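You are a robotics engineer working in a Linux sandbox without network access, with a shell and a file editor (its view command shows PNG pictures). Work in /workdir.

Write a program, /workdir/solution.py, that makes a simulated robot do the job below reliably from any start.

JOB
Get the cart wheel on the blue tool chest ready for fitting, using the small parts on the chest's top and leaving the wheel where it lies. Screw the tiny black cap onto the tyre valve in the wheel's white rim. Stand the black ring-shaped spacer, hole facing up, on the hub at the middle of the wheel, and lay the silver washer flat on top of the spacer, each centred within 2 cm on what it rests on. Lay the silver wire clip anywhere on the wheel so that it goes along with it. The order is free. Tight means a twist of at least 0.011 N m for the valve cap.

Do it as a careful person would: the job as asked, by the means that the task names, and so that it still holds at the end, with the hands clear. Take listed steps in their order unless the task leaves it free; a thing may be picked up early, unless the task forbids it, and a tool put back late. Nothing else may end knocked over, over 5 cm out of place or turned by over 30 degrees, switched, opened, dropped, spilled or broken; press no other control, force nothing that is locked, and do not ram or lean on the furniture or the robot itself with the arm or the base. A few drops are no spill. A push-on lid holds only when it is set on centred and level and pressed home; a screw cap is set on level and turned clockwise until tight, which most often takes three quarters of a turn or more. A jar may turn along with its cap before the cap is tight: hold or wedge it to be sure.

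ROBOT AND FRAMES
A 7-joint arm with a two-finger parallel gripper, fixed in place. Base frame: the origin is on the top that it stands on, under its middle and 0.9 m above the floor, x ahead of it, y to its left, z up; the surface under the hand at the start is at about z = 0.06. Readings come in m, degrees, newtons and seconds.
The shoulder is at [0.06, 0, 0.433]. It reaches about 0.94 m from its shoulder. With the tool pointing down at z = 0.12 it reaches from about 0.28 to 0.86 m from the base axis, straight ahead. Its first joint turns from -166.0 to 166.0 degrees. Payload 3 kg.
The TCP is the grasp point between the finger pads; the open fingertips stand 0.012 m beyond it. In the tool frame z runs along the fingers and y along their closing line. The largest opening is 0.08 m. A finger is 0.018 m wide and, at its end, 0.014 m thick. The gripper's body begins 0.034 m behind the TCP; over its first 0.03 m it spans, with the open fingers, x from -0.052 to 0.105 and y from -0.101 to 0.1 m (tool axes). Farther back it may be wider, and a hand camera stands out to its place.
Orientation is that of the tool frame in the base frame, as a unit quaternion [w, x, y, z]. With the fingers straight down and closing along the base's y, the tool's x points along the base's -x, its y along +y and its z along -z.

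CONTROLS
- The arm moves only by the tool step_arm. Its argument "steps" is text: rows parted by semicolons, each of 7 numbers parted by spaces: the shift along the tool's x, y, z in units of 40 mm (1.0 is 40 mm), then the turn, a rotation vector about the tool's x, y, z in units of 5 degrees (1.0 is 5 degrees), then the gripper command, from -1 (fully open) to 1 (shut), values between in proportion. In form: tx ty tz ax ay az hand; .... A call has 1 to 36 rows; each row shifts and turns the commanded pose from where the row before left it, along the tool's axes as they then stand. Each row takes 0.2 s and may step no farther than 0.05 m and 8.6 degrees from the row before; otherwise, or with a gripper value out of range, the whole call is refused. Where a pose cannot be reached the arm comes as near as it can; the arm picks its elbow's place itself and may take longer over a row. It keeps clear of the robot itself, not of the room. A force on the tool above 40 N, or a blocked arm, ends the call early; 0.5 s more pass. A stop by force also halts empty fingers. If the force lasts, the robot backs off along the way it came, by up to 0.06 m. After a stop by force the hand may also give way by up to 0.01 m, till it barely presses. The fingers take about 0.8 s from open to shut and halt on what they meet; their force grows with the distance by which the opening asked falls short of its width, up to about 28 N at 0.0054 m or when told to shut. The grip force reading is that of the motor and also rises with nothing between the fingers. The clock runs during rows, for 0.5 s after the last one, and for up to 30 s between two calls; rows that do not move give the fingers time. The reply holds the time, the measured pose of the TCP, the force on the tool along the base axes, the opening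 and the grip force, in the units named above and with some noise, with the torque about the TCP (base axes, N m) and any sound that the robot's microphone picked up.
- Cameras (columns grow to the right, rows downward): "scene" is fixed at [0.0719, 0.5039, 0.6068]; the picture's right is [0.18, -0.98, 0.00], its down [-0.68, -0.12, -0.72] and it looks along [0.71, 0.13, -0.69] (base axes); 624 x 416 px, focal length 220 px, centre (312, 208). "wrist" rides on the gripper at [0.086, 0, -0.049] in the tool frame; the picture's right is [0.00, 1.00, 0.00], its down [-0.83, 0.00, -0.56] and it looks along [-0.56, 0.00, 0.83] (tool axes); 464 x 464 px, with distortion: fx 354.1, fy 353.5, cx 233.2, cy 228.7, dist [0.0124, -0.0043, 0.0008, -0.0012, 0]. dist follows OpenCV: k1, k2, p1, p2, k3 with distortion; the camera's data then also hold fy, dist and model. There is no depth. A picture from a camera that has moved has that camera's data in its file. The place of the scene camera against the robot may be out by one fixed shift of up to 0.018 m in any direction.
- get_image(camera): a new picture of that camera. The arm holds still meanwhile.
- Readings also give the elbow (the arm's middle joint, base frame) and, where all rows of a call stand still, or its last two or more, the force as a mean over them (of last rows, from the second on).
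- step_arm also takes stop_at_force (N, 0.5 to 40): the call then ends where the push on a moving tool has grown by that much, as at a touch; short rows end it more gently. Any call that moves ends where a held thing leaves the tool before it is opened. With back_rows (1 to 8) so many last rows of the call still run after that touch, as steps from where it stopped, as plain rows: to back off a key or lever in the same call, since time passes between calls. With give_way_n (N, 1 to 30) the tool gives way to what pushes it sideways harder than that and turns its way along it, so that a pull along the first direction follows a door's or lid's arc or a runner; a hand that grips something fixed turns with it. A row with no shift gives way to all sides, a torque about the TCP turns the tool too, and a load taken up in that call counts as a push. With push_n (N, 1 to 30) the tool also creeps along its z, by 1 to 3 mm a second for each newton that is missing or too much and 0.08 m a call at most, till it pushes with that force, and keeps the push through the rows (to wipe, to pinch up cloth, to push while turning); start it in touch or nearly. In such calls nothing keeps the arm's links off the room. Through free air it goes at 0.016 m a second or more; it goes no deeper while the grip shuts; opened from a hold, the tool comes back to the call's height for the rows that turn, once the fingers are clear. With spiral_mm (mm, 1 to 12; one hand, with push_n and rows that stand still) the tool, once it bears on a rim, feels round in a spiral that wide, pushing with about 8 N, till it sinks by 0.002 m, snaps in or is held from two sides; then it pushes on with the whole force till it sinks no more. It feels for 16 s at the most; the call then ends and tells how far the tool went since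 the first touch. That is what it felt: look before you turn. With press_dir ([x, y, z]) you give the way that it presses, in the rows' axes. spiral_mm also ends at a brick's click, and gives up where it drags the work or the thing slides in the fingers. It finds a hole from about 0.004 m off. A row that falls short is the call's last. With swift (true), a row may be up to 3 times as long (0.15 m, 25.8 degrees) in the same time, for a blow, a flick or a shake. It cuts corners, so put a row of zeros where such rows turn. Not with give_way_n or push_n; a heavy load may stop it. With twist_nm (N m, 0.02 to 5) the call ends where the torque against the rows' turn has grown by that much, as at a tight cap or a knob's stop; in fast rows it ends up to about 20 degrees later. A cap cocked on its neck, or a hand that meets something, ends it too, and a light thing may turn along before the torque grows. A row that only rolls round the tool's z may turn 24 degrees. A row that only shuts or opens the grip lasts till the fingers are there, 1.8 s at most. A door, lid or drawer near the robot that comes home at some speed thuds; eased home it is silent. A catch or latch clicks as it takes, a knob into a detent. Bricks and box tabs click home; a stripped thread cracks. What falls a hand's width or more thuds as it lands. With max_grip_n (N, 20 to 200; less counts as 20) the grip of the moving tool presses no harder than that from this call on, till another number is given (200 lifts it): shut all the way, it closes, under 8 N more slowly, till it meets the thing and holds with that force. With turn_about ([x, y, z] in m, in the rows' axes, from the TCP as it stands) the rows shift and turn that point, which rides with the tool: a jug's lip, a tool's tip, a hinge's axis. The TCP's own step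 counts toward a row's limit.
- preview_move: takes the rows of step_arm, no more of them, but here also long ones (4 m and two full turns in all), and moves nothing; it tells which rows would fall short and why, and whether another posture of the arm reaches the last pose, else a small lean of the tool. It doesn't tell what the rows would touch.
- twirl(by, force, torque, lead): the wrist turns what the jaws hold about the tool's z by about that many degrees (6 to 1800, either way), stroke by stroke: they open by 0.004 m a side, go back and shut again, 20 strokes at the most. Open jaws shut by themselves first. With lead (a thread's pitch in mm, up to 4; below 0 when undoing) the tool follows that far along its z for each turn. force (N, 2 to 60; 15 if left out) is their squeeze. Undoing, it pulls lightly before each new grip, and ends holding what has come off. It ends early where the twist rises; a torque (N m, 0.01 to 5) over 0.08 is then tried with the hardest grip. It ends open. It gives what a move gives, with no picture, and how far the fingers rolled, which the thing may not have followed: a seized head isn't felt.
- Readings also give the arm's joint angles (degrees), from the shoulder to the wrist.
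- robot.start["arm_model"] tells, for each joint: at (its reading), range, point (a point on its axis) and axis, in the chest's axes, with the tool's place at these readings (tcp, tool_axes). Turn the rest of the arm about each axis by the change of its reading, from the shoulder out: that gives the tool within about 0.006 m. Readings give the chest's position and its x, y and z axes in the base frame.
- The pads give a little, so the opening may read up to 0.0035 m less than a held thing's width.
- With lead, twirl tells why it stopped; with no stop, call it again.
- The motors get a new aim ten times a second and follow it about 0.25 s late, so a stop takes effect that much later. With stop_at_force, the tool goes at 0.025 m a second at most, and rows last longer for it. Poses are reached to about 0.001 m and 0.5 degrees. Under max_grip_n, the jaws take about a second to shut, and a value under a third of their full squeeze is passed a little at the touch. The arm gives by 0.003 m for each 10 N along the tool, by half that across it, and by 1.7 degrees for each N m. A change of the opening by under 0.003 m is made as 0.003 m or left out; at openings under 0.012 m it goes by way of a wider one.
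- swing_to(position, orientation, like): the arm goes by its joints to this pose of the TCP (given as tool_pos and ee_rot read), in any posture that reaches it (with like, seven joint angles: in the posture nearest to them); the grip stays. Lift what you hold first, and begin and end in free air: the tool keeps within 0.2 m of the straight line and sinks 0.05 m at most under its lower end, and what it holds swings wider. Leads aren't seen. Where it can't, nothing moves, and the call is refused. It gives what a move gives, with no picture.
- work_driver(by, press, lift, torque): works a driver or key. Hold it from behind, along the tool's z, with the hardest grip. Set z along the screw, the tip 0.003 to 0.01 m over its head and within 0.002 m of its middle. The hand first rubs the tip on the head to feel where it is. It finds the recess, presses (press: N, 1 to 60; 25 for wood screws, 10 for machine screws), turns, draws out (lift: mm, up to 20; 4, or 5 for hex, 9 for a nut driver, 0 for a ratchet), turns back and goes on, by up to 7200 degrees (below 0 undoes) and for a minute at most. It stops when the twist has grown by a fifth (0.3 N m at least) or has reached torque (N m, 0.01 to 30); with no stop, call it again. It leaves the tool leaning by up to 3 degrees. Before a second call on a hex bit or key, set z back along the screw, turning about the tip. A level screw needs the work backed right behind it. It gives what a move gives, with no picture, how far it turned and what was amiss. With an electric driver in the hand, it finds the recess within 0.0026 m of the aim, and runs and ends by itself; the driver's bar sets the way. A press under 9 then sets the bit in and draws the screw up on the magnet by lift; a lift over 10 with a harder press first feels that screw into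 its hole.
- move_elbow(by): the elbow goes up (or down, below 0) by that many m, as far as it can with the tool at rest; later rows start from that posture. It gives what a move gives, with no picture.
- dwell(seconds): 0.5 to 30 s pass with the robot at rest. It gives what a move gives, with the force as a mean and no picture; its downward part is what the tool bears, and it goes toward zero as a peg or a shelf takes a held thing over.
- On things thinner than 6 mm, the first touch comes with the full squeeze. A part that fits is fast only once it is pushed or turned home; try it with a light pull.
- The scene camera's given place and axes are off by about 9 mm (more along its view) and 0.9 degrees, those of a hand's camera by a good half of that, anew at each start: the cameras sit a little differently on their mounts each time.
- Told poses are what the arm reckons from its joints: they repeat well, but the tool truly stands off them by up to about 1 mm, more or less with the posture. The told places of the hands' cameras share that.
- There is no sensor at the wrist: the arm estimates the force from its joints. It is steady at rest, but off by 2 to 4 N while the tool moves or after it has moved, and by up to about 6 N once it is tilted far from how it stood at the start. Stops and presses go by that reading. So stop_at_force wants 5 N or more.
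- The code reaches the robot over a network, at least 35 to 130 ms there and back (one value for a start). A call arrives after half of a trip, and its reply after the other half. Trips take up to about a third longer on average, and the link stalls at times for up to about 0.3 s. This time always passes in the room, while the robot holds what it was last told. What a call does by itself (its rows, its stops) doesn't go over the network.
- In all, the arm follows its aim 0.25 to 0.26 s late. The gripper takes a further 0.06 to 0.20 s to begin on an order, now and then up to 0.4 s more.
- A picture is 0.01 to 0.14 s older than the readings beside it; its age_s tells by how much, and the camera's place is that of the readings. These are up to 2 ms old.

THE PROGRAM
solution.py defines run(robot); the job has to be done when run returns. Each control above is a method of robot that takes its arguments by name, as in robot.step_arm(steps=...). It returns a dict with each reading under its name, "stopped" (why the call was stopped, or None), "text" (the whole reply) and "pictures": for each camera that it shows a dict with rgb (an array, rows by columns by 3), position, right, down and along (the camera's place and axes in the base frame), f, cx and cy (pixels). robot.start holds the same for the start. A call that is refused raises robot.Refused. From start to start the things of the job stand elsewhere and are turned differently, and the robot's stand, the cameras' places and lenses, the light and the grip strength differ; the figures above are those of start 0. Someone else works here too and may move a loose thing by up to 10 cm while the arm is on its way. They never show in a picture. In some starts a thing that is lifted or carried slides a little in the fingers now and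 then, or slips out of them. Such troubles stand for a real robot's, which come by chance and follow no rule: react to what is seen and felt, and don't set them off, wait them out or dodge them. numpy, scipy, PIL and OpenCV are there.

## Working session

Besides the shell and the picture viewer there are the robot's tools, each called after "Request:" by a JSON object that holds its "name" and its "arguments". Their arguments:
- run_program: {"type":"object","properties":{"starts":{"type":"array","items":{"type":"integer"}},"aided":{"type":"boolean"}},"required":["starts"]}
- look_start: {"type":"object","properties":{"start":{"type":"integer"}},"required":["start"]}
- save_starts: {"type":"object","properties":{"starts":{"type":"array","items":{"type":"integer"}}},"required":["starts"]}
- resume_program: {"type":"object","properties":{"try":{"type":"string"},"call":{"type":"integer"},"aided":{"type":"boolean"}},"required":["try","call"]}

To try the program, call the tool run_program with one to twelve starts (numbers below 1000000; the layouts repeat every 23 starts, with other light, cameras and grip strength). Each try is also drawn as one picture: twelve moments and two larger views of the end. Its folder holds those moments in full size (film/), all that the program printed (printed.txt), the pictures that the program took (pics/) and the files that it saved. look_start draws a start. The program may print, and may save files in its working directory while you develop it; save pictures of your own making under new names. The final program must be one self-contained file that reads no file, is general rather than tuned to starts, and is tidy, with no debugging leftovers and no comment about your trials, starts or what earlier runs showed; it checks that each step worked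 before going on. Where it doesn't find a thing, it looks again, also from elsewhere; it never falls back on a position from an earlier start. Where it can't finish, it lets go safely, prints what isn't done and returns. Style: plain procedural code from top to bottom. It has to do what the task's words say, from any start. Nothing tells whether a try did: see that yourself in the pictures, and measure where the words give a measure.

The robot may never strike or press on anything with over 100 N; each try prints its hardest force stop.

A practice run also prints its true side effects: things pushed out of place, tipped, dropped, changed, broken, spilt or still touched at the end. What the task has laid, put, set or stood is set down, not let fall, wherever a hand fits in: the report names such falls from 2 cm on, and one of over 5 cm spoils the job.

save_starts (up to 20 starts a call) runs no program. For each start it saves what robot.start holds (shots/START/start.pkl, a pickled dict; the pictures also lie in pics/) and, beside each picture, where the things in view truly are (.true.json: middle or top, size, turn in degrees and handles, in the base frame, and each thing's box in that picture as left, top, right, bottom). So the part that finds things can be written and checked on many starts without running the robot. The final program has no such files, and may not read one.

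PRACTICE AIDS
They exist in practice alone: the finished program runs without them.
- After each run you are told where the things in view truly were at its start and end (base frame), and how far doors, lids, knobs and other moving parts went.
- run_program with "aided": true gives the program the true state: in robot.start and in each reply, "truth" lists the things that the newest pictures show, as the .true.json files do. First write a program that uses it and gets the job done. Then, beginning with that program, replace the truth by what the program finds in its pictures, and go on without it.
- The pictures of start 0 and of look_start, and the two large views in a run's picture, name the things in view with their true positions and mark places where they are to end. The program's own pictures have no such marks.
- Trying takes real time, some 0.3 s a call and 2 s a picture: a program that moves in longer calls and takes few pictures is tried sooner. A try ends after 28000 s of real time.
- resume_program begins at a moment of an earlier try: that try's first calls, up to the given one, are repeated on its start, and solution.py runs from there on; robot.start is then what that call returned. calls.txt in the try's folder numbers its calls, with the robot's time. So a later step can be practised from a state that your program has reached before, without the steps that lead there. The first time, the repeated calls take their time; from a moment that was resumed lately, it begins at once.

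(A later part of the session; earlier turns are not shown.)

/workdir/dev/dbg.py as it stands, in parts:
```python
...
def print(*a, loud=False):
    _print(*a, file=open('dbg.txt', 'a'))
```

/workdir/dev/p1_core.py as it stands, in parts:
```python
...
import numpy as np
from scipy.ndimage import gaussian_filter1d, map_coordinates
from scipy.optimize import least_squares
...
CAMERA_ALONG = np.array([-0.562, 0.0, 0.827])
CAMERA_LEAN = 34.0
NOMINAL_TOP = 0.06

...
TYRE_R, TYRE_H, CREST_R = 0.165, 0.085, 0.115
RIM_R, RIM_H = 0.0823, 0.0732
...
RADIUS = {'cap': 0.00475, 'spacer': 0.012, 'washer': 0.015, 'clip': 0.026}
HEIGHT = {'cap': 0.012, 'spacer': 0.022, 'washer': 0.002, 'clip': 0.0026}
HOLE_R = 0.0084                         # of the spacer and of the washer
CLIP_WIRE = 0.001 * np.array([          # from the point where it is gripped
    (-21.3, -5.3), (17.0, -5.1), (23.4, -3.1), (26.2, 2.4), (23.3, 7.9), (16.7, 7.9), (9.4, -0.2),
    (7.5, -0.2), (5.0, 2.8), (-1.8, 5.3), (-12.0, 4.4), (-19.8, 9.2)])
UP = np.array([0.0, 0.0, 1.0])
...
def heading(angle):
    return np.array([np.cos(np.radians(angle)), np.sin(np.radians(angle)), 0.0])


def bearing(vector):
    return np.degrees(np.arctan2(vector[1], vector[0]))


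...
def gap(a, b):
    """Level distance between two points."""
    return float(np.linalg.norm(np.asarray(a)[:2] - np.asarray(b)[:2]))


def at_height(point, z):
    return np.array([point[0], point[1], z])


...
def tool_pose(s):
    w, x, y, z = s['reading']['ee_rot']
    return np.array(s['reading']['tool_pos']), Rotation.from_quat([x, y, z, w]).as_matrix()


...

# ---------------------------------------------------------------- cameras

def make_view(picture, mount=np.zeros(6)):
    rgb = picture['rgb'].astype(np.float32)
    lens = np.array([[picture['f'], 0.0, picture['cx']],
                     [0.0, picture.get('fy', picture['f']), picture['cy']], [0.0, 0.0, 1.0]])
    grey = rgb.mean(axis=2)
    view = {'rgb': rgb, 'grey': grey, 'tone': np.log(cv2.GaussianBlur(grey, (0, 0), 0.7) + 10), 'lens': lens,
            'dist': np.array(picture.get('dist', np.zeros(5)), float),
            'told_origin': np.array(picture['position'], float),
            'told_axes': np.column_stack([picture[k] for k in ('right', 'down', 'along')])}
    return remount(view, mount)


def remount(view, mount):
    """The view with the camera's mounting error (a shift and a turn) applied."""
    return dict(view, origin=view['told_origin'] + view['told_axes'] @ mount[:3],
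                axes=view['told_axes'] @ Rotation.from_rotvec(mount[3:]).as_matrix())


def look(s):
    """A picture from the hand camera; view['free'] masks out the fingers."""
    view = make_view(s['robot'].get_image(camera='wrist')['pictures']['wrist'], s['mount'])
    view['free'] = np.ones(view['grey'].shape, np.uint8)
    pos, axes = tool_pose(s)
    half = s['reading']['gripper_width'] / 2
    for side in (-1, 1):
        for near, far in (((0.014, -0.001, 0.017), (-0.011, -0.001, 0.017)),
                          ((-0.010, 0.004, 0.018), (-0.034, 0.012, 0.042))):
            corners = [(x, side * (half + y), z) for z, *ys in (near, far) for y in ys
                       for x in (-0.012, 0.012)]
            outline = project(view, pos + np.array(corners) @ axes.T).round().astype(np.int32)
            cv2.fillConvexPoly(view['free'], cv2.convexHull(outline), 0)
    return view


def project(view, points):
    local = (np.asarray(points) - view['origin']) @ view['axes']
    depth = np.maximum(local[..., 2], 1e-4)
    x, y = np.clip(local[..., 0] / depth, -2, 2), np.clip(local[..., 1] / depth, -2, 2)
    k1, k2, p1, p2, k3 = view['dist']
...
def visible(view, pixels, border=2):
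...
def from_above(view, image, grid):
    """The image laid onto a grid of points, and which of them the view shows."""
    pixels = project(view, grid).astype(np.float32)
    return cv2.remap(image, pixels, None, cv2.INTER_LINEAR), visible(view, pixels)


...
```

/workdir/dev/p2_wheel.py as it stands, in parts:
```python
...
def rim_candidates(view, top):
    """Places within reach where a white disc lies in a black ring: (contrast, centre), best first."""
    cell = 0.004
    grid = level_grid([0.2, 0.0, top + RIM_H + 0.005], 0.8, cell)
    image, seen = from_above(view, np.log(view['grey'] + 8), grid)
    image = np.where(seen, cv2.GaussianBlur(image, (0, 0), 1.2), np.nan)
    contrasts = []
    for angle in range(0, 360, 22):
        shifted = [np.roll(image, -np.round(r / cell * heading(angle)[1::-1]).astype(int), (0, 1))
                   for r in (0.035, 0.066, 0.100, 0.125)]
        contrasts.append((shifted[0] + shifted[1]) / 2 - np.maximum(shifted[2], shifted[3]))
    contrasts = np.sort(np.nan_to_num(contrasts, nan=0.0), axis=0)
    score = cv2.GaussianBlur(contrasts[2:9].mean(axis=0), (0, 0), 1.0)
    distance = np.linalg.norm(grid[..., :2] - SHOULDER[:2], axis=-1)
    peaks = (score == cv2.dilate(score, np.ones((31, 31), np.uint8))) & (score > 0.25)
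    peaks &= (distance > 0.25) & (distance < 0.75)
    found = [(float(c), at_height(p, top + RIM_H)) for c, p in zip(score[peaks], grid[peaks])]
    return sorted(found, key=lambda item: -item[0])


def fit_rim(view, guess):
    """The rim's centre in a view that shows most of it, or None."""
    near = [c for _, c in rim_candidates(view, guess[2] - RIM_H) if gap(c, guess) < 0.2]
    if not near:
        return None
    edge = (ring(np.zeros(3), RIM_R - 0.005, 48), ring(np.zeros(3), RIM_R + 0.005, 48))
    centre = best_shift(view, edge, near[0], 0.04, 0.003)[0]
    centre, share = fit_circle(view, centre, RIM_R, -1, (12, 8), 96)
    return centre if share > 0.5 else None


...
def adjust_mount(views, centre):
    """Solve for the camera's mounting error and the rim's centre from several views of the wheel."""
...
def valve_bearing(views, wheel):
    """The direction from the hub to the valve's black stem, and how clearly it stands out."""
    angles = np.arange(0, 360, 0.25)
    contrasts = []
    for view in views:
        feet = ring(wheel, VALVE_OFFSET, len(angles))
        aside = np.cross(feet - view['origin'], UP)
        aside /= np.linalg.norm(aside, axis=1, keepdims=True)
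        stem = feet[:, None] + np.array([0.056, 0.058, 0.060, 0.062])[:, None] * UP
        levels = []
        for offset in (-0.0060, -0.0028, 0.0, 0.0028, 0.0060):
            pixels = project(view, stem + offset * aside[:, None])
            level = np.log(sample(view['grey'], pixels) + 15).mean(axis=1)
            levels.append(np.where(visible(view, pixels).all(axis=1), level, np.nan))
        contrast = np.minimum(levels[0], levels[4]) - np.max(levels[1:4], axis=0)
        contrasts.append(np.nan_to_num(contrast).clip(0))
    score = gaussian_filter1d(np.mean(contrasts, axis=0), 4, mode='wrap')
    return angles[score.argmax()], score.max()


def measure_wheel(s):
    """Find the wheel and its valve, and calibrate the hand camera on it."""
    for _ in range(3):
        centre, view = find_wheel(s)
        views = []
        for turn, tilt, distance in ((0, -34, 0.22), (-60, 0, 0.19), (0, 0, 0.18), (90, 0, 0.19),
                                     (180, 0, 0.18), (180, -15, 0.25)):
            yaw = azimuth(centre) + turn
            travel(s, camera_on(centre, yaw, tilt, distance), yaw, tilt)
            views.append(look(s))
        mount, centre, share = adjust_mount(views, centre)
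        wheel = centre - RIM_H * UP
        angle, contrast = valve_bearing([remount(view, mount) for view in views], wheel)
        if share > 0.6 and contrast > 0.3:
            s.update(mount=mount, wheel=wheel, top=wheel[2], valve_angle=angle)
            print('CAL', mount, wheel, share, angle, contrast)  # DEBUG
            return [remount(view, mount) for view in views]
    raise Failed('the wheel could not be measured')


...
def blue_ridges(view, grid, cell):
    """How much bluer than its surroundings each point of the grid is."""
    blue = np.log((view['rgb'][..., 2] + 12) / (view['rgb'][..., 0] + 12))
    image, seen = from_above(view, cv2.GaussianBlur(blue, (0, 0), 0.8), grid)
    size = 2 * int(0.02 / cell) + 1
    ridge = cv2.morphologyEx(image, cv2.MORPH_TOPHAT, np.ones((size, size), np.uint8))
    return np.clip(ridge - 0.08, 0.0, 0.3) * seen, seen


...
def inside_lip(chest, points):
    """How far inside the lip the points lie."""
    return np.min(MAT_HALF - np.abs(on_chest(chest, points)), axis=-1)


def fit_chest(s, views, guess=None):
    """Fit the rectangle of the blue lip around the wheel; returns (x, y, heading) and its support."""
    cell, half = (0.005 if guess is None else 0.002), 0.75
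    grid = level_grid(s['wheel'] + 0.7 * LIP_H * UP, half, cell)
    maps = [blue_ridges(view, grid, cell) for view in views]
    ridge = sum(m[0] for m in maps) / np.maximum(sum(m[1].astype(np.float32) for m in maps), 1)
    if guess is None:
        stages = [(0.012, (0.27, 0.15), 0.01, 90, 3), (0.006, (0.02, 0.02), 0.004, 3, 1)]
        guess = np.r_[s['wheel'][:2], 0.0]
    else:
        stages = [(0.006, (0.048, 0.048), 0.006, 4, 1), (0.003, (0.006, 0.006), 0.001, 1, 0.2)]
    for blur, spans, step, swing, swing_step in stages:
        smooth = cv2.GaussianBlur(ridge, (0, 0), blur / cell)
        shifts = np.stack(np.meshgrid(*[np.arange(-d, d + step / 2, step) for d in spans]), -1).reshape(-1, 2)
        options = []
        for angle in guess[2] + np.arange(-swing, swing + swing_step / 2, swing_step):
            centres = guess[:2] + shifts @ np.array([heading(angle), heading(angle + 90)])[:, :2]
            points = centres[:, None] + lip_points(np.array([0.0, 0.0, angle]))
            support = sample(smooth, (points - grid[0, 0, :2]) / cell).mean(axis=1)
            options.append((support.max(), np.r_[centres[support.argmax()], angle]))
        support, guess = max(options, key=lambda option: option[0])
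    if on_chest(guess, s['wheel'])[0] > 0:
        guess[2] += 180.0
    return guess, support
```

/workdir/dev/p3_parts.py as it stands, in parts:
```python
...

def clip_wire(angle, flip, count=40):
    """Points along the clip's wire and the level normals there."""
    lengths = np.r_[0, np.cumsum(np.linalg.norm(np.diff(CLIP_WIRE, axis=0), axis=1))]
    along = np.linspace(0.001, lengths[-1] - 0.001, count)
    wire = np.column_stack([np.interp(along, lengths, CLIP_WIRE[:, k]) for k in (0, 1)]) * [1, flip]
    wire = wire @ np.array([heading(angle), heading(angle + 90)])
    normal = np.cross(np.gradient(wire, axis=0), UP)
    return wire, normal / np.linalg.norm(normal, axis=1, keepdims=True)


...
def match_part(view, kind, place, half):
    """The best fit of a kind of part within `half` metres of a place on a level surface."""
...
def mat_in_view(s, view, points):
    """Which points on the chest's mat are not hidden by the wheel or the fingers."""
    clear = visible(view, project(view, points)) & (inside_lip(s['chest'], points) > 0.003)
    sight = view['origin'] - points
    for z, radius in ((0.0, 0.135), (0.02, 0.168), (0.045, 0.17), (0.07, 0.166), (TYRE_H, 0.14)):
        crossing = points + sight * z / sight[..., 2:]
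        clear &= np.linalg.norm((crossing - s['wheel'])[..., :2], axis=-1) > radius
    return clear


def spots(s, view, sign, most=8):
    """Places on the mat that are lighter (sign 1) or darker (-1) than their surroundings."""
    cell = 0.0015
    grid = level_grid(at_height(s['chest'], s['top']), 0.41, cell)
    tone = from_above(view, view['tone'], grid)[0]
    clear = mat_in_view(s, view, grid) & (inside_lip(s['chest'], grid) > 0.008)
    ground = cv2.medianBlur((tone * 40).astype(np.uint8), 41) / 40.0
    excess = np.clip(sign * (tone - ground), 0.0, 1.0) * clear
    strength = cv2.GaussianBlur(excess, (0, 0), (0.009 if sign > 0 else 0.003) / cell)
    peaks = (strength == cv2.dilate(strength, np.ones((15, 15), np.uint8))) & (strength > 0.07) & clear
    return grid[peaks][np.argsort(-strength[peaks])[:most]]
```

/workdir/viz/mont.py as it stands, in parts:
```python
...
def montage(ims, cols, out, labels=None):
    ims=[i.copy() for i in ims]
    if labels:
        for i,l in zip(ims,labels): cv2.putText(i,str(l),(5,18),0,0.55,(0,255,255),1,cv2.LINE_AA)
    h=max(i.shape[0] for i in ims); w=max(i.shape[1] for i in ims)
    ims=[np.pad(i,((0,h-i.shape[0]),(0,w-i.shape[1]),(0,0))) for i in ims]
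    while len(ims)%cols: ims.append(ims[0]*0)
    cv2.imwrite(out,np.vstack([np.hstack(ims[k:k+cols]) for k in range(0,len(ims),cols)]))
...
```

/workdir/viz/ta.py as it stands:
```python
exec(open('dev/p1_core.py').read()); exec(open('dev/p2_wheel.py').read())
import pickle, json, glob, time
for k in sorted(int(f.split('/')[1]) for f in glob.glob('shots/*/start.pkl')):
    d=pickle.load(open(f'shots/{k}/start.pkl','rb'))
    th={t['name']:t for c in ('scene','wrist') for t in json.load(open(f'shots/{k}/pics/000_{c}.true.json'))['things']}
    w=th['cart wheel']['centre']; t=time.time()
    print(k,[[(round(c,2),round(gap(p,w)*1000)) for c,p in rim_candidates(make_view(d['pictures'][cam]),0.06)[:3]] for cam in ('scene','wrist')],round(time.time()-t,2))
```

View /workdir/viz/m.png

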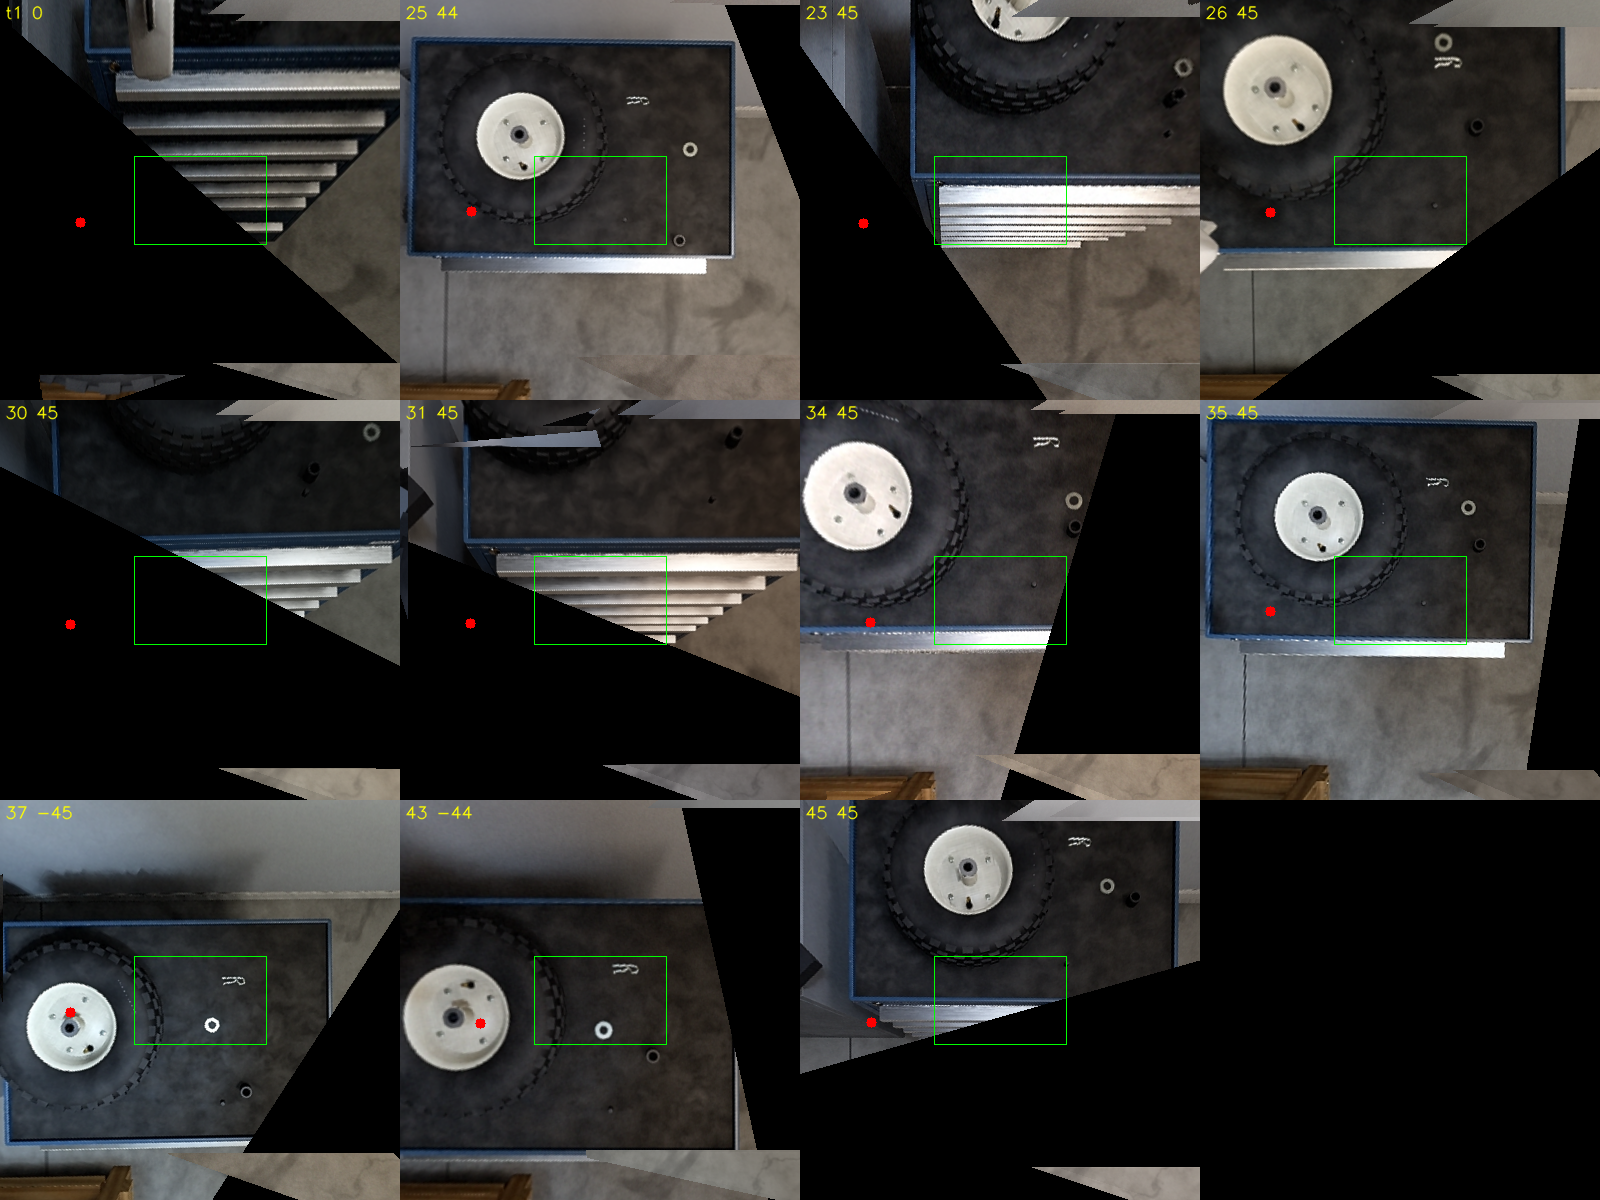

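```bash
cd /workdir && cp -r dev dev_old1 && python - <<'E'
src=open('dev/p1_core.py').read()
head=src[:src.index('# ---------------------------------------------------------------- cameras')]
head=head.replace("from scipy.ndimage import gaussian_filter1d, map_coordinates","from scipy.ndimage import gaussian_filter1d")
cams='''# ---------------------------------------------------------------- cameras

def make_view(picture, mount=np.zeros(6)):
    """A picture freed of lens distortion; 'tone' is its log brightness, NaN where nothing is seen."""
    lens = np.array([[picture['f'], 0.0, picture['cx']],
                     [0.0, picture.get('fy', picture['f']), picture['cy']], [0.0, 0.0, 1.0]])
    maps = cv2.initUndistortRectifyMap(lens, np.array(picture.get('dist', np.zeros(5)), float), None, lens,
                                       picture['rgb'].shape[1::-1], cv2.CV_32FC1)
    rgb = cv2.remap(picture['rgb'], *maps, cv2.INTER_CUBIC, borderMode=cv2.BORDER_REPLICATE).astype(np.float32)
    view = {'rgb': rgb, 'tone': np.log(cv2.GaussianBlur(rgb.mean(axis=2), (0, 0), 0.7) + 10), 'lens': lens,
            'told_origin': np.array(picture['position'], float),
            'told_axes': np.column_stack([picture[k] for k in ('right', 'down', 'along')])}
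    return remount(view, mount)


def remount(view, mount):
    """The view with the camera's mounting error (a shift and a turn) applied."""
    return dict(view, origin=view['told_origin'] + view['told_axes'] @ mount[:3],
                axes=view['told_axes'] @ Rotation.from_rotvec(mount[3:]).as_matrix())


def look(s):
    """A view from the hand camera, with the fingers blanked out of its tone."""
    view = make_view(s['robot'].get_image(camera='wrist')['pictures']['wrist'], s['mount'])
    pos, axes = tool_pose(s)
    half = s['reading']['gripper_width'] / 2
    for side in (-1, 1):
        for ends in zip(FINGER, FINGER[1:]):
            corners = [(x, side * (half + y), z) for z, inner, outer in ends
                       for y in (inner - 0.001, outer + 0.002) for x in (-0.012, 0.012)]
            outline = project(view, pos + np.array(corners) @ axes.T).round().astype(np.int32)
            cv2.fillConvexPoly(view['tone'], cv2.convexHull(outline), np.nan)
    return view


def project(view, points):
    rays = (points - view['origin']).astype(np.float32) @ (view['axes'] @ view['lens'].T).astype(np.float32)
    return rays[..., :2] / np.maximum(rays[..., 2:], 1e-4)


def on_level(view, pixels, z):
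    """Where the rays through these pixels meet the level plane at height z."""
    rays = np.column_stack([pixels, np.ones(len(pixels))]) @ (view['axes'] @ np.linalg.inv(view['lens'])).T
    return view['origin'] + rays * ((z - view['origin'][2]) / rays[:, 2])[:, None]


def sample(image, pixels):
    """The image's values at these pixels, NaN outside it."""
    table = np.clip(pixels, -9, 9999).astype(np.float32).reshape(-1, pixels.shape[-2], 2)
    return cv2.remap(image, table, None, cv2.INTER_LINEAR, borderValue=np.nan).reshape(pixels.shape[:-1])


def tone_at(view, points):
    return sample(view['tone'], project(view, points))


def level_grid(centre, half, cell):
    ticks = cell * np.arange(-round(half / cell), round(half / cell) + 1)
    x, y = np.meshgrid(centre[0] + ticks, centre[1] + ticks)
    return np.stack([x, y, np.full_like(x, centre[2])], axis=-1)


def arc(radius, z, angles):
    angles = np.radians(angles)
    return np.column_stack([radius * np.cos(angles), radius * np.sin(angles), z + 0 * angles])


def ring(centre, radius, count):
    return centre + arc(radius, 0.0, np.arange(count) * 360 / count)


def circle_edge(view, centre, radius, sign, span, count):
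    """Pixels of the edge found within `span` pixels of a level circle's image.

    sign is 1 where the picture gets brighter outward and -1 where it gets darker.
    """
    guess = project(view, ring(centre, radius, count))
    normal = (np.roll(guess, -1, axis=0) - np.roll(guess, 1, axis=0))[:, ::-1] * [1, -1]
    normal /= np.linalg.norm(normal, axis=1, keepdims=True) + 1e-9
    normal *= np.sign(np.sum((guess - guess.mean(axis=0)) * normal))
    offsets = np.arange(-span - 2, span + 2.1, 0.25)
    profile = np.exp(sample(view['tone'], guess[:, None] + offsets[:, None] * normal[:, None]))
    slope = np.nan_to_num(4 * sign * gaussian_filter1d(profile, 2, axis=1, order=1, mode='nearest')[:, 8:-8])
    best = np.clip(slope.argmax(axis=1), 1, slope.shape[1] - 2)
    before, peak, after = (slope[np.arange(count), best + k] for k in (-1, 0, 1))
    fine = 0.125 * (after - before) / np.maximum(2 * peak - before - after, 1e-6)
    found = guess + (offsets[8:-8][best] + np.clip(fine, -0.25, 0.25))[:, None] * normal
    return found[(peak >= np.maximum(before, after)) & (before * after > 0) & (peak > max(1.5, np.median(peak) / 4))]


def fit_circle(view, centre, radius, sign, spans, count=96):
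    """Fit a level circle to an edge; returns its centre and the share of its edge that fits."""
    for span in spans:
        edge = circle_edge(view, centre, radius, sign, span, count)
        if len(edge) < count / 4:
            return centre, 0.0
        points = on_level(view, edge, centre[2])[:, :2]
        fit = least_squares(lambda c: np.linalg.norm(points - c[:2], axis=1) - c[2], [*centre[:2], radius],
                            loss='cauchy', f_scale=0.0002 * span, x_scale=0.001)
        centre, radius = at_height(fit.x, centre[2]), fit.x[2]
    return centre, np.sum(np.abs(fit.fun) < 0.001) / count


def best_shift(view, pattern, centre, half, cell, softness=0.25):
    """Slide a pattern over a level square; returns the best place and its score (-1 to 1).

    A pattern is a pair of arrays: points that should look lighter than their partners.
    """
    places = level_grid(centre, half, cell).reshape(-1, 1, 3)
    light, dark = (tone_at(view, places + points) for points in pattern)
    score = np.nan_to_num(np.tanh((light - dark) / softness)).mean(axis=1)
    weight = np.clip(score - score.max() + 0.04 * abs(score.max()) + 1e-6, 0.0, None)
    weight *= np.linalg.norm(places[:, 0] - places[score.argmax(), 0], axis=1) < 3.1 * cell
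    return at_height(weight @ places[:, 0] / weight.sum(), centre[2]), float(score.max())
'''
head=head.replace("CAMERA_LEAN = 34.0\n","FINGER = ((0.014, 0.0, 0.014), (-0.010, 0.0, 0.016), (-0.034, 0.012, 0.040))   # z, inner y, outer y\n")
open('dev/p1_core.py','w').write(head+cams)

w=open('dev/p2_wheel.py').read()
w=w.replace("""    image, seen = from_above(view, np.log(view['grey'] + 8), grid)
    image = np.where(seen, cv2.GaussianBlur(image, (0, 0), 1.2), np.nan)
""","""    image = cv2.GaussianBlur(tone_at(view, grid), (5, 5), 1.2)
""")
w=w.replace("""    centre, share = fit_circle(view, centre, RIM_R, -1, (12, 8), 96)
""","""    centre, share = fit_circle(view, centre, RIM_R, -1, (16, 8, 4))
""")
w=w.replace("""        levels = []
        for offset in (-0.0060, -0.0028, 0.0, 0.0028, 0.0060):
            pixels = project(view, stem + offset * aside[:, None])
            level = np.log(sample(view['grey'], pixels) + 15).mean(axis=1)
            levels.append(np.where(visible(view, pixels).all(axis=1), level, np.nan))
""","""        levels = [tone_at(view, stem + offset * aside[:, None]).mean(axis=1)
                  for offset in (-0.0060, -0.0028, 0.0, 0.0028, 0.0060)]
""")
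w=w.replace("""    image, seen = from_above(view, cv2.GaussianBlur(blue, (0, 0), 0.8), grid)
    size = 2 * int(0.02 / cell) + 1
    ridge = cv2.morphologyEx(image, cv2.MORPH_TOPHAT, np.ones((size, size), np.uint8))
""","""    image = sample(cv2.GaussianBlur(blue, (0, 0), 0.8), project(view, grid))
    seen = np.isfinite(tone_at(view, grid))
    size = 2 * int(0.02 / cell) + 1
    ridge = cv2.morphologyEx(np.where(seen, image, 9.0), cv2.MORPH_TOPHAT, np.ones((size, size), np.uint8))
""")
w=w.replace("support = sample(smooth, (points - grid[0, 0, :2]) / cell).mean(axis=1)","support = np.nan_to_num(sample(smooth, (points - grid[0, 0, :2]) / cell)).mean(axis=1)")
w=w.replace("            print('CAL', mount, wheel, share, angle, contrast)  # DEBUG\n","")
open('dev/p2_wheel.py','w').write(w)
E
cat > viz/common.py <<'E'
for f in ('p1_core','p2_wheel','p3_parts'): exec(open(f'dev/{f}.py').read())
import pickle, glob, sys, time
from collections import defaultdict
sys.path.insert(0,'viz'); from mont import montage
np.set_printoptions(precision=4, suppress=True, linewidth=160)
NAME={'valve cap':'cap','wheel spacer':'spacer','axle washer':'washer','axle clip':'clip','cart wheel':'wheel'}
def view_of(l,**over):
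    class R:
        def get_image(self,camera): return {'pictures':{'wrist':l['pic']}}
    s=dict(l['state'],robot=R(),reading=l['reading']); s.setdefault('mount',np.zeros(6)); s.update(over); return s,look(s)
def load(d): return pickle.load(open(d+'/log.pkl','rb'))
E
cat > viz/tf.py <<'E'
exec(open('viz/common.py').read())
for d in sorted(glob.glob('runs/01[34]_*')):
    L=load(d); out=[]
    for i,l in enumerate(L):
        if l['tag']!='find_wheel': continue
        w=[t for t in l['truth'] if t['name']=='cart wheel']
        if not w: continue
        s,v=view_of(l); g=at_height(w[0]['centre'],.1332); c=fit_rim(v,g); W=w[0]
        out.append(None if c is None else round(gap(c,g)*1000))
    V=[view_of(l)[1] for l in L if l['tag']=='measure_wheel'][:6]
    if V:
        t=time.time(); m,c,sh=adjust_mount(V,g+[.006,.004,0]); V=[remount(v,m) for v in V]; a,con=valve_bearing(V,c-RIM_H*UP)
        k=int(d.split('start')[1])%23; sc=make_view(pickle.load(open(f'shots/{k}/start.pkl','rb'))['pictures']['scene'])
        s=dict(wheel=c-RIM_H*UP); ch,sup=fit_chest(s,[sc]+V)
        S=[view_of(l,mount=m)[1] for l in L if l['tag']=='survey']; ch2,sup2=fit_chest(s,S,ch) if S else (ch,0)
        print(d[-7:],out,(c-g)*1000,round(sh,2),round(a-L[-1]['state']['valve_angle'],2),round(con,2),ch-L[-1]['state']['chest'],round(sup,3),ch2-L[-1]['state']['chest'],round(sup2,3),round(time.time()-t,1))
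    else: print(d[-7:],out)
E
python viz/tf.py; python viz/ta.py | cut -c1-120
```

```text
_start1 [None, 3] [-0.3742 -0.3689  1.113 ] 1.01 -0.25 0.57 [ 0.0186 -0.0078 -1.    ] 0.108 [ 0.0016 -0.0008  0.2   ] 0.137 0.9
start25 [9] [ 0.5322 -1.5886  0.1177] 1.01 0.25 0.56 [-0.0248  0.0233  1.2   ] 0.121 [0.0013 0.     0.2   ] 0.144 0.9
start23 [1] [-0.0018 -0.5816  0.3438] 1.01 0.0 0.59 [0.0099 0.0156 0.    ] 0.122 [0.0043 0.0127 0.4   ] 0.15 1.0
start26 [2] [ 0.3773 -0.4271  0.5213] 1.01 -0.25 0.71 [-0.      0.0058 -1.    ] 0.121 [0.0006 0.0009 0.    ] 0.15 0.9
start27 [6, 10, None, 8, 5, 5, None, None]
start28 [6, 7, 5, 7, None, None, None, None]
start30 [7] [0.9657 0.7327 0.9451] 1.01 0.0 0.42 [-0.0029 -0.0113 -0.8   ] 0.137 [0.0004 0.0007 0.    ] 0.139 0.9
start31 [2] [-1.1423 -0.8444 -0.2714] 1.01 0.0 0.57 [-0.0028 -0.0001 -0.4   ] 0.142 [ 0.0007  0.0006 -0.2   ] 0.15 1.0
start33 [None, 7, None, None, None, None, None, None]
start34 [3] [ 0.2282 -0.9829  0.8741] 1.01 -0.25 0.48 [-0.0071 -0.0028  0.    ] 0.096 [0.  0.  0.2] 0.151 0.9
start35 [9] [-0.3036  0.7427  0.8616] 1.01 0.0 0.56 [-0.0008 -0.0146  1.    ] 0.14 [-0.0001  0.0003 -0.2   ] 0.139 0.9
start37 [3] [ 0.6016 -0.4124 -0.6375] 0.96 0.0 0.56 [-0.0171  0.0057 -1.    ] 0.112 [-0.0002 -0.0004  0.    ] 0.149 1.0
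start43 [2] [-0.335  -0.1753  1.0873] 1.01 0.0 0.54 [ 0.0078 -0.0006  0.6   ] 0.103 [ 0.0007 -0.0006 -0.2   ] 0.142 0.9
start45 [3] [-0.7058  0.0133  0.5704] 1.01 0.0 0.6 [0.0085 0.0042 0.    ] 0.158 [0.0014 0.     0.2   ] 0.144 0.9
0 [[(1.32, 21), (0.36, 332)], [(1.14, 13)]] 0.14
1 [[(0.33, 55), (0.3, 284)], []] 0.15
2 [[(1.25, 27), (0.47, 525)], [(1.13, 10)]] 0.14
3 [[(1.37, 2), (0.63, 292)], [(0.7, 7)]] 0.16
4 [[(1.03, 21), (0.51, 385), (0.44, 285)], []] 0.15
5 [[(1.27, 27)], []] 0.16
6 [[(1.04, 17)], []] 0.13
7 [[(1.41, 24)], [(1.11, 8)]] 0.13
8 [[(1.37, 4)], []] 0.14
9 [[(1.15, 23), (0.41, 367)], []] 0.14
10 [[(1.27, 5)], [(0.26, 30)]] 0.14
11 [[(1.17, 12), (0.42, 754)], [(0.98, 3), (0.32, 287)]] 0.13
12 [[(1.14, 22)], [(0.96, 10)]] 0.13
13 [[(1.3, 26), (0.27, 382)], []] 0.14
14 [[(1.04, 25), (0.37, 720), (0.35, 765)], [(0.46, 7)]] 0.13
15 [[(1.2, 34)], []] 0.13
16 [[(1.29, 11)], [(1.11, 12)]] 0.13
17 [[(1.12, 31), (0.27, 419)], []] 0.14
18 [[(1.38, 17)], []] 0.12
19 [[(1.28, 9)], []] 0.12
20 [[(1.23, 12), (0.4, 222)], []] 0.14
21 [[(0.83, 7)], []] 0.15
22 [[(1.31, 6)], []] 0.13
```

```bash
cd /workdir && python - <<'E'
p=open('dev/p3_parts.py').read()
a=p.index('def arc('); b=p.index('def clip_wire')
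p=p[:a]+p[b:]
p=p.replace("clear = visible(view, project(view, points)) & (inside_lip","clear = np.isfinite(tone_at(view, points)) & (inside_lip")
p=p.replace("""    tone = from_above(view, view['tone'], grid)[0]
    clear = mat_in_view(s, view, grid) & (inside_lip(s['chest'], grid) > 0.008)
""","""    clear = mat_in_view(s, view, grid) & (inside_lip(s['chest'], grid) > 0.008)
    if not clear.any():
        return []
    tone = tone_at(view, grid)
    tone[~clear] = np.median(tone[clear])
""")
open('dev/p3_parts.py','w').write(p)
E
cat > viz/te.py <<'E'
exec(open('viz/common.py').read())
true=defaultdict(list); false=defaultdict(list); t0=time.time(); n=0; ims=[]; labs=[]
K=sys.argv[1].split(',')
for d in sorted(glob.glob('runs/01[34]_*')):
    L=load(d); T={}
    for i,l in enumerate(L):
        for t in l['truth']:
            if t['name'] in NAME and t['name']!='cart wheel': T[NAME[t['name']]]=t
        if 'chest' not in l['state']: continue
        s,v=view_of(l,chest=L[-1]['state']['chest']); n+=1
        best={}
        for sign,kinds in ((1,('washer','clip')),(-1,('cap','spacer'))):
            for p in spots(s,v,sign,3 if sign>0 else 8):
                for k in kinds:
                    if k not in K: continue
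                    m=match_part(v,k,p,0.024 if k!='cap' else 0.012)
                    if k in T and gap(m['pos'],T[k]['centre'])<0.007: best[k]=max(best.get(k,(-1,)),(round(m['score'],2),round(1000*gap(m['pos'],T[k]['centre']),1),d[-2:],i))
                    else:
                        near=min((round(gap(m['pos'],t['centre'])*1000),kk) for kk,t in T.items())
                        if near[0]>1000*RADIUS[near[1]]+5 or k!='cap': false[k].append((round(m['score'],2),d[-2:],i,near))
        for k,t in T.items():
            if k in K and mat_in_view(s,v,ring(at_height(t['centre'],.06),RADIUS[k]+.008,8)).all() and mat_in_view(s,v,at_height(t['centre'],.06+HEIGHT[k])[None]).all():
                true[k].append(best.get(k,(0,0,d[-2:],i)))
                if true[k][-1][0]<float(sys.argv[2]):
                    px=project(v,np.array([t['centre']]))[0]; im=cv2.getRectSubPix(v['rgb'].astype(np.uint8),(110,110),tuple(map(float,px)))
                    ims.append(cv2.resize(im[:,:,::-1],None,fx=2,fy=2)); labs.append('%s %d %.2f'%(d[-2:],i,true[k][-1][0]))
print('s/view',(time.time()-t0)/n)
for k in true:
    print(k,len(true[k]),'median',np.median([t[0] for t in true[k]]),'err',np.percentile([t[1] for t in true[k]],[50,90,100]),'\n  low',[' '.join(map(str,t)) for t in sorted(true[k])[:6]],'\n  false',[' '.join(map(str,t)) for t in sorted(false[k])[::-1][:6]])
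if ims: montage(ims[:24],8,'viz/m.png',labs)
E
python viz/te.py washer,clip 0.55
```

```text
s/view 1.061416047234689
clip 44 median 0.93 err [3.6  5.04 5.7 ] 
  low ['0 0 26 13', '0 0 26 14', '0 0 26 17', '0 0 31 14', '0 0 34 13', '0 0 34 14'] 
  false ["0.44 26 7 (16, 'clip')", "0.43 26 14 (18, 'clip')", "0.41 26 17 (15, 'clip')", "0.41 26 10 (14, 'clip')", "0.39 26 13 (15, 'clip')", "0.37 t1 10 (73, 'cap')"]
washer 66 median 0.97 err [1.05 1.95 2.9 ] 
  low ['0.81 0.8 45 10', '0.86 1.3 37 13', '0.86 1.4 34 10', '0.87 0.7 43 13', '0.89 0.4 30 18', '0.9 0.3 43 18'] 
  false ["0.73 25 9 (12, 'spacer')", "0.72 35 10 (15, 'spacer')", "0.7 43 10 (12, 'spacer')", "0.7 37 9 (10, 'spacer')", "0.7 26 10 (13, 'spacer')", "0.68 31 10 (11, 'spacer')"]
```

View /workdir/viz/m.png

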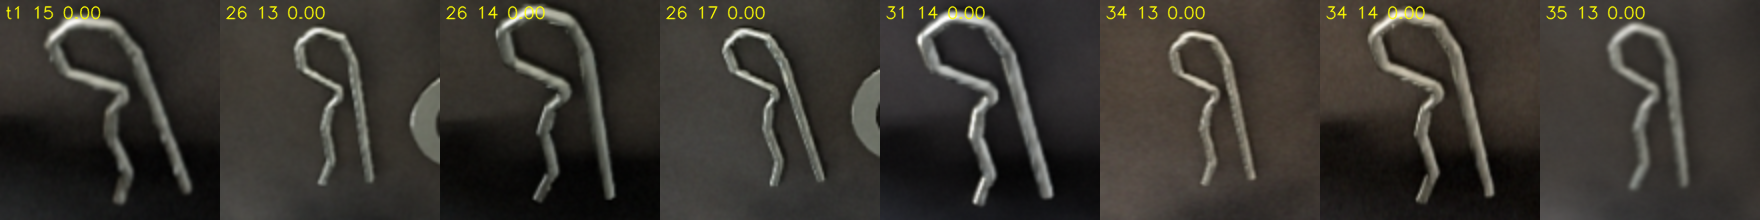

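```bash
cd /workdir && cat > dev/p3_parts.py <<'E'

# ---------------------------------------------------------------- the small parts

def clip_wire(angle, flip, count=40):
    """Points along the clip's wire and the level normals there."""
    lengths = np.r_[0, np.cumsum(np.linalg.norm(np.diff(CLIP_WIRE, axis=0), axis=1))]
    along = np.linspace(0.001, lengths[-1] - 0.001, count)
    wire = np.column_stack([np.interp(along, lengths, CLIP_WIRE[:, k]) for k in (0, 1)]) * [1, flip]
    wire = wire @ np.array([heading(angle), heading(angle + 90)])
    normal = np.cross(np.gradient(wire, axis=0), UP)
    return wire, normal / np.linalg.norm(normal, axis=1, keepdims=True)


def part_pattern(view, part, blur):
    """Light and dark points on either side of a part's edges, `blur` metres from them."""
    kind = part['kind']
    radius, height = RADIUS[kind], HEIGHT[kind]
    eye = bearing(view['origin'] - part['pos'])
    around, near = np.arange(0, 360, 15), eye + np.linspace(-70, 70, 9)
    if kind == 'clip':
        wire, normal = clip_wire(part['angle'], part['flip'])
        wire = wire + height / 2 * UP
        return (np.vstack([wire, wire]),
                np.vstack([wire + side * (height / 2 + 1.3 * blur) * normal for side in (-1, 1)]))
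    hole = (arc(HOLE_R + blur, height, around), arc(HOLE_R - blur, height, around))
    if kind == 'washer':
        pairs = [hole, (arc(radius - blur, height, around), arc(radius + blur, height / 2, around))]
        return tuple(np.vstack(points) for points in zip(*pairs))
    levels = np.repeat(np.linspace(0.05, 0.7, 5) * height, 2)
    flanks = eye + np.tile([-90, 90], 5)
    pairs = [(arc(radius + blur, levels, flanks), arc(radius - blur, levels, flanks)),
             (arc(radius + 1.3 * blur, 0.0, near), arc(radius - 1.3 * blur, 0.0, near))]
    if kind == 'spacer':
        pairs += [hole, (arc(radius - blur, height, near), arc(radius + blur, height, near))]
    else:
        far = eye + np.linspace(90, 270, 6)
        pairs += [(arc(0.004 - blur, height, near), arc(radius + blur, 0.85 * height, near)),
                  (arc(0.004 - blur, height, far), arc(0.004 + blur, height, far))]
    return tuple(np.vstack(points) for points in zip(*pairs))


def match_part(view, kind, place, half):
    """The best fit of a kind of part within `half` metres of a place on a level surface."""
    pixel = np.linalg.norm(view['origin'] - place) / view['lens'][0, 0]
    blur = max(1.6 * pixel, 0.0007)
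    soft = dict(view, tone=cv2.GaussianBlur(view['tone'], (0, 0), max(0.0008 / pixel, 0.3)))
    part = {'kind': kind, 'pos': place, 'angle': 0.0, 'flip': 1}
    stages = [(soft, max(blur, 0.0015), half, 0.0015, range(0, 360, 9)),
              (view, blur, 0.0024, 0.0006, range(-6, 7, 3)), (view, blur, 0.0008, 0.0002, range(-2, 3))]
    for seen, offset, span, cell, turns in stages:
        trials = [part]
        if kind == 'clip':
            flips = (-1, 1) if seen is soft else (part['flip'],)
            trials = [dict(part, angle=part['angle'] + turn, flip=flip) for turn in turns for flip in flips]
        fits = [best_shift(seen, part_pattern(view, trial, offset), part['pos'], span, cell, 0.6) for trial in trials]
        best = np.argmax([score for _, score in fits])
        part = dict(trials[best], pos=fits[best][0])
    return dict(part, score=part_score(view, part))


def part_score(view, part):
    """How well a view shows the part at its place (up to 1)."""
    blur = max(1.6 * np.linalg.norm(view['origin'] - part['pos']) / view['lens'][0, 0], 0.0007)
    softness = 0.4 if part['kind'] in ('washer', 'clip') else 0.25
    return best_shift(view, part_pattern(view, part, blur), part['pos'], 0.0, 1.0, softness)[1]


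def mat_in_view(s, view, points):
    """Which points on the chest's mat are not hidden by the wheel or the fingers."""
    clear = np.isfinite(tone_at(view, points)) & (inside_lip(s['chest'], points) > 0.003)
    sight = view['origin'] - points
    for z, radius in ((0.0, 0.135), (0.02, 0.168), (0.045, 0.17), (0.07, 0.166), (TYRE_H, 0.14)):
        crossing = points + sight * z / sight[..., 2:]
        clear &= np.linalg.norm((crossing - s['wheel'])[..., :2], axis=-1) > radius
    return clear


def spots(s, view, sign, most=8):
    """Places on the mat that are lighter (sign 1) or darker (-1) than their surroundings."""
    cell = 0.0015
    grid = level_grid(at_height(s['chest'], s['top']), 0.41, cell)
    clear = mat_in_view(s, view, grid) & (inside_lip(s['chest'], grid) > 0.008)
    if not clear.any():
        return []
    tone = tone_at(view, grid)
    tone[~clear] = np.median(tone[clear])
    ground = cv2.medianBlur((tone * 40).astype(np.uint8), 41) / 40.0
    excess = np.clip(sign * (tone - ground), 0.0, 1.0) * clear
    strength = cv2.GaussianBlur(excess, (0, 0), (0.009 if sign > 0 else 0.003) / cell)
    peaks = (strength == cv2.dilate(strength, np.ones((15, 15), np.uint8))) & (strength > 0.07) & clear
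    return grid[peaks][np.argsort(-strength[peaks])[:most]]
E
python viz/te.py clip 0.55; python viz/te.py cap,spacer 0.62
cat > viz/th.py <<'E'
exec(open('viz/common.py').read())
ims=[]
for d,i in (('014_start26',14),('014_start31',14),('014_start34',14),('014_start45',14)):
    L=load('runs/'+d); l=L[i]; s,v=view_of(l); t=[t for t in l['truth'] if t['name']=='axle clip'][0]
    m=match_part(v,'clip',at_height(t['centre'],s['top']),0.01); print(m,t['centre'],t.get('yaw'))
    k=np.arange(-200,200)*0.00016; X,Y=np.meshgrid(k,k[100:300])
    g=m['pos']+.0013*UP+X[...,None]*heading(m['angle'])+m['flip']*Y[...,None]*heading(m['angle']+90)
    im=cv2.remap(v['rgb'].astype(np.uint8)[:,:,::-1],project(v,g),None,cv2.INTER_CUBIC)
    cv2.polylines(im,[np.round(CLIP_WIRE/0.00016+[200,100]).astype(np.int32)],False,(0,0,255),1); ims.append(im)
montage(ims,4,'viz/m2.png')
E
python viz/th.py
```

```text
s/view 1.686873161023663
clip 44 median 0.98 err [3.55 5.04 5.7 ] 
  low ['0 0 26 13', '0 0 26 14', '0 0 26 17', '0 0 31 14', '0 0 34 13', '0 0 34 14'] 
  false ["0.47 26 14 (18, 'clip')", "0.44 26 17 (18, 'clip')", "0.43 26 10 (17, 'clip')", "0.43 26 9 (127, 'cap')", "0.42 t1 10 (73, 'cap')", "0.42 31 8 (204, 'cap')"]
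s/view 0.35241528288010626
spacer 62 median 0.825 err [1.3  2.49 3.7 ] 
  low ['0.56 0.6 45 17', '0.56 1.8 23 9', '0.57 0.4 45 15', '0.61 1.3 30 9', '0.63 0.4 37 11', '0.63 1.4 25 16'] 
  false ["0.57 34 8 (20, 'washer')", "0.56 35 8 (24, 'washer')", "0.45 25 10 (15, 'washer')", "0.43 37 9 (11, 'washer')", "0.42 43 15 (135, 'washer')", "0.42 43 13 (116, 'washer')"]
cap 54 median 0.76 err [1.2  2.67 3.2 ] 
  low ['0 0 25 15', '0 0 37 15', '0.49 0.8 t1 16', '0.6 1.3 35 12', '0.63 1.0 43 15', '0.64 0.2 45 12'] 
  false ["0.84 35 7 (23, 'spacer')", "0.84 25 8 (21, 'spacer')", "0.82 30 8 (18, 'spacer')", "0.81 31 15 (212, 'cap')", "0.8 t1 9 (20, 'spacer')", "0.79 45 8 (21, 'spacer')"]
{'kind': 'clip', 'pos': array([0.6711, 0.4365, 0.0606]), 'angle': 45.0, 'flip': 1, 'score': 0.9932470321655273} [0.671, 0.441, 0.061] 135.0
{'kind': 'clip', 'pos': array([0.7046, 0.4013, 0.0598]), 'angle': 45.0, 'flip': 1, 'score': 0.9954168200492859} [0.707, 0.405, 0.061] 135.0
{'kind': 'clip', 'pos': array([0.7063, 0.401 , 0.0609]), 'angle': 45.0, 'flip': 1, 'score': 0.9896518588066101} [0.707, 0.405, 0.061] 135.0
{'kind': 'clip', 'pos': array([0.7052, 0.4014, 0.0606]), 'angle': 45.0, 'flip': 1, 'score': 0.9875584840774536} [0.707, 0.405, 0.061] 135.0
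```

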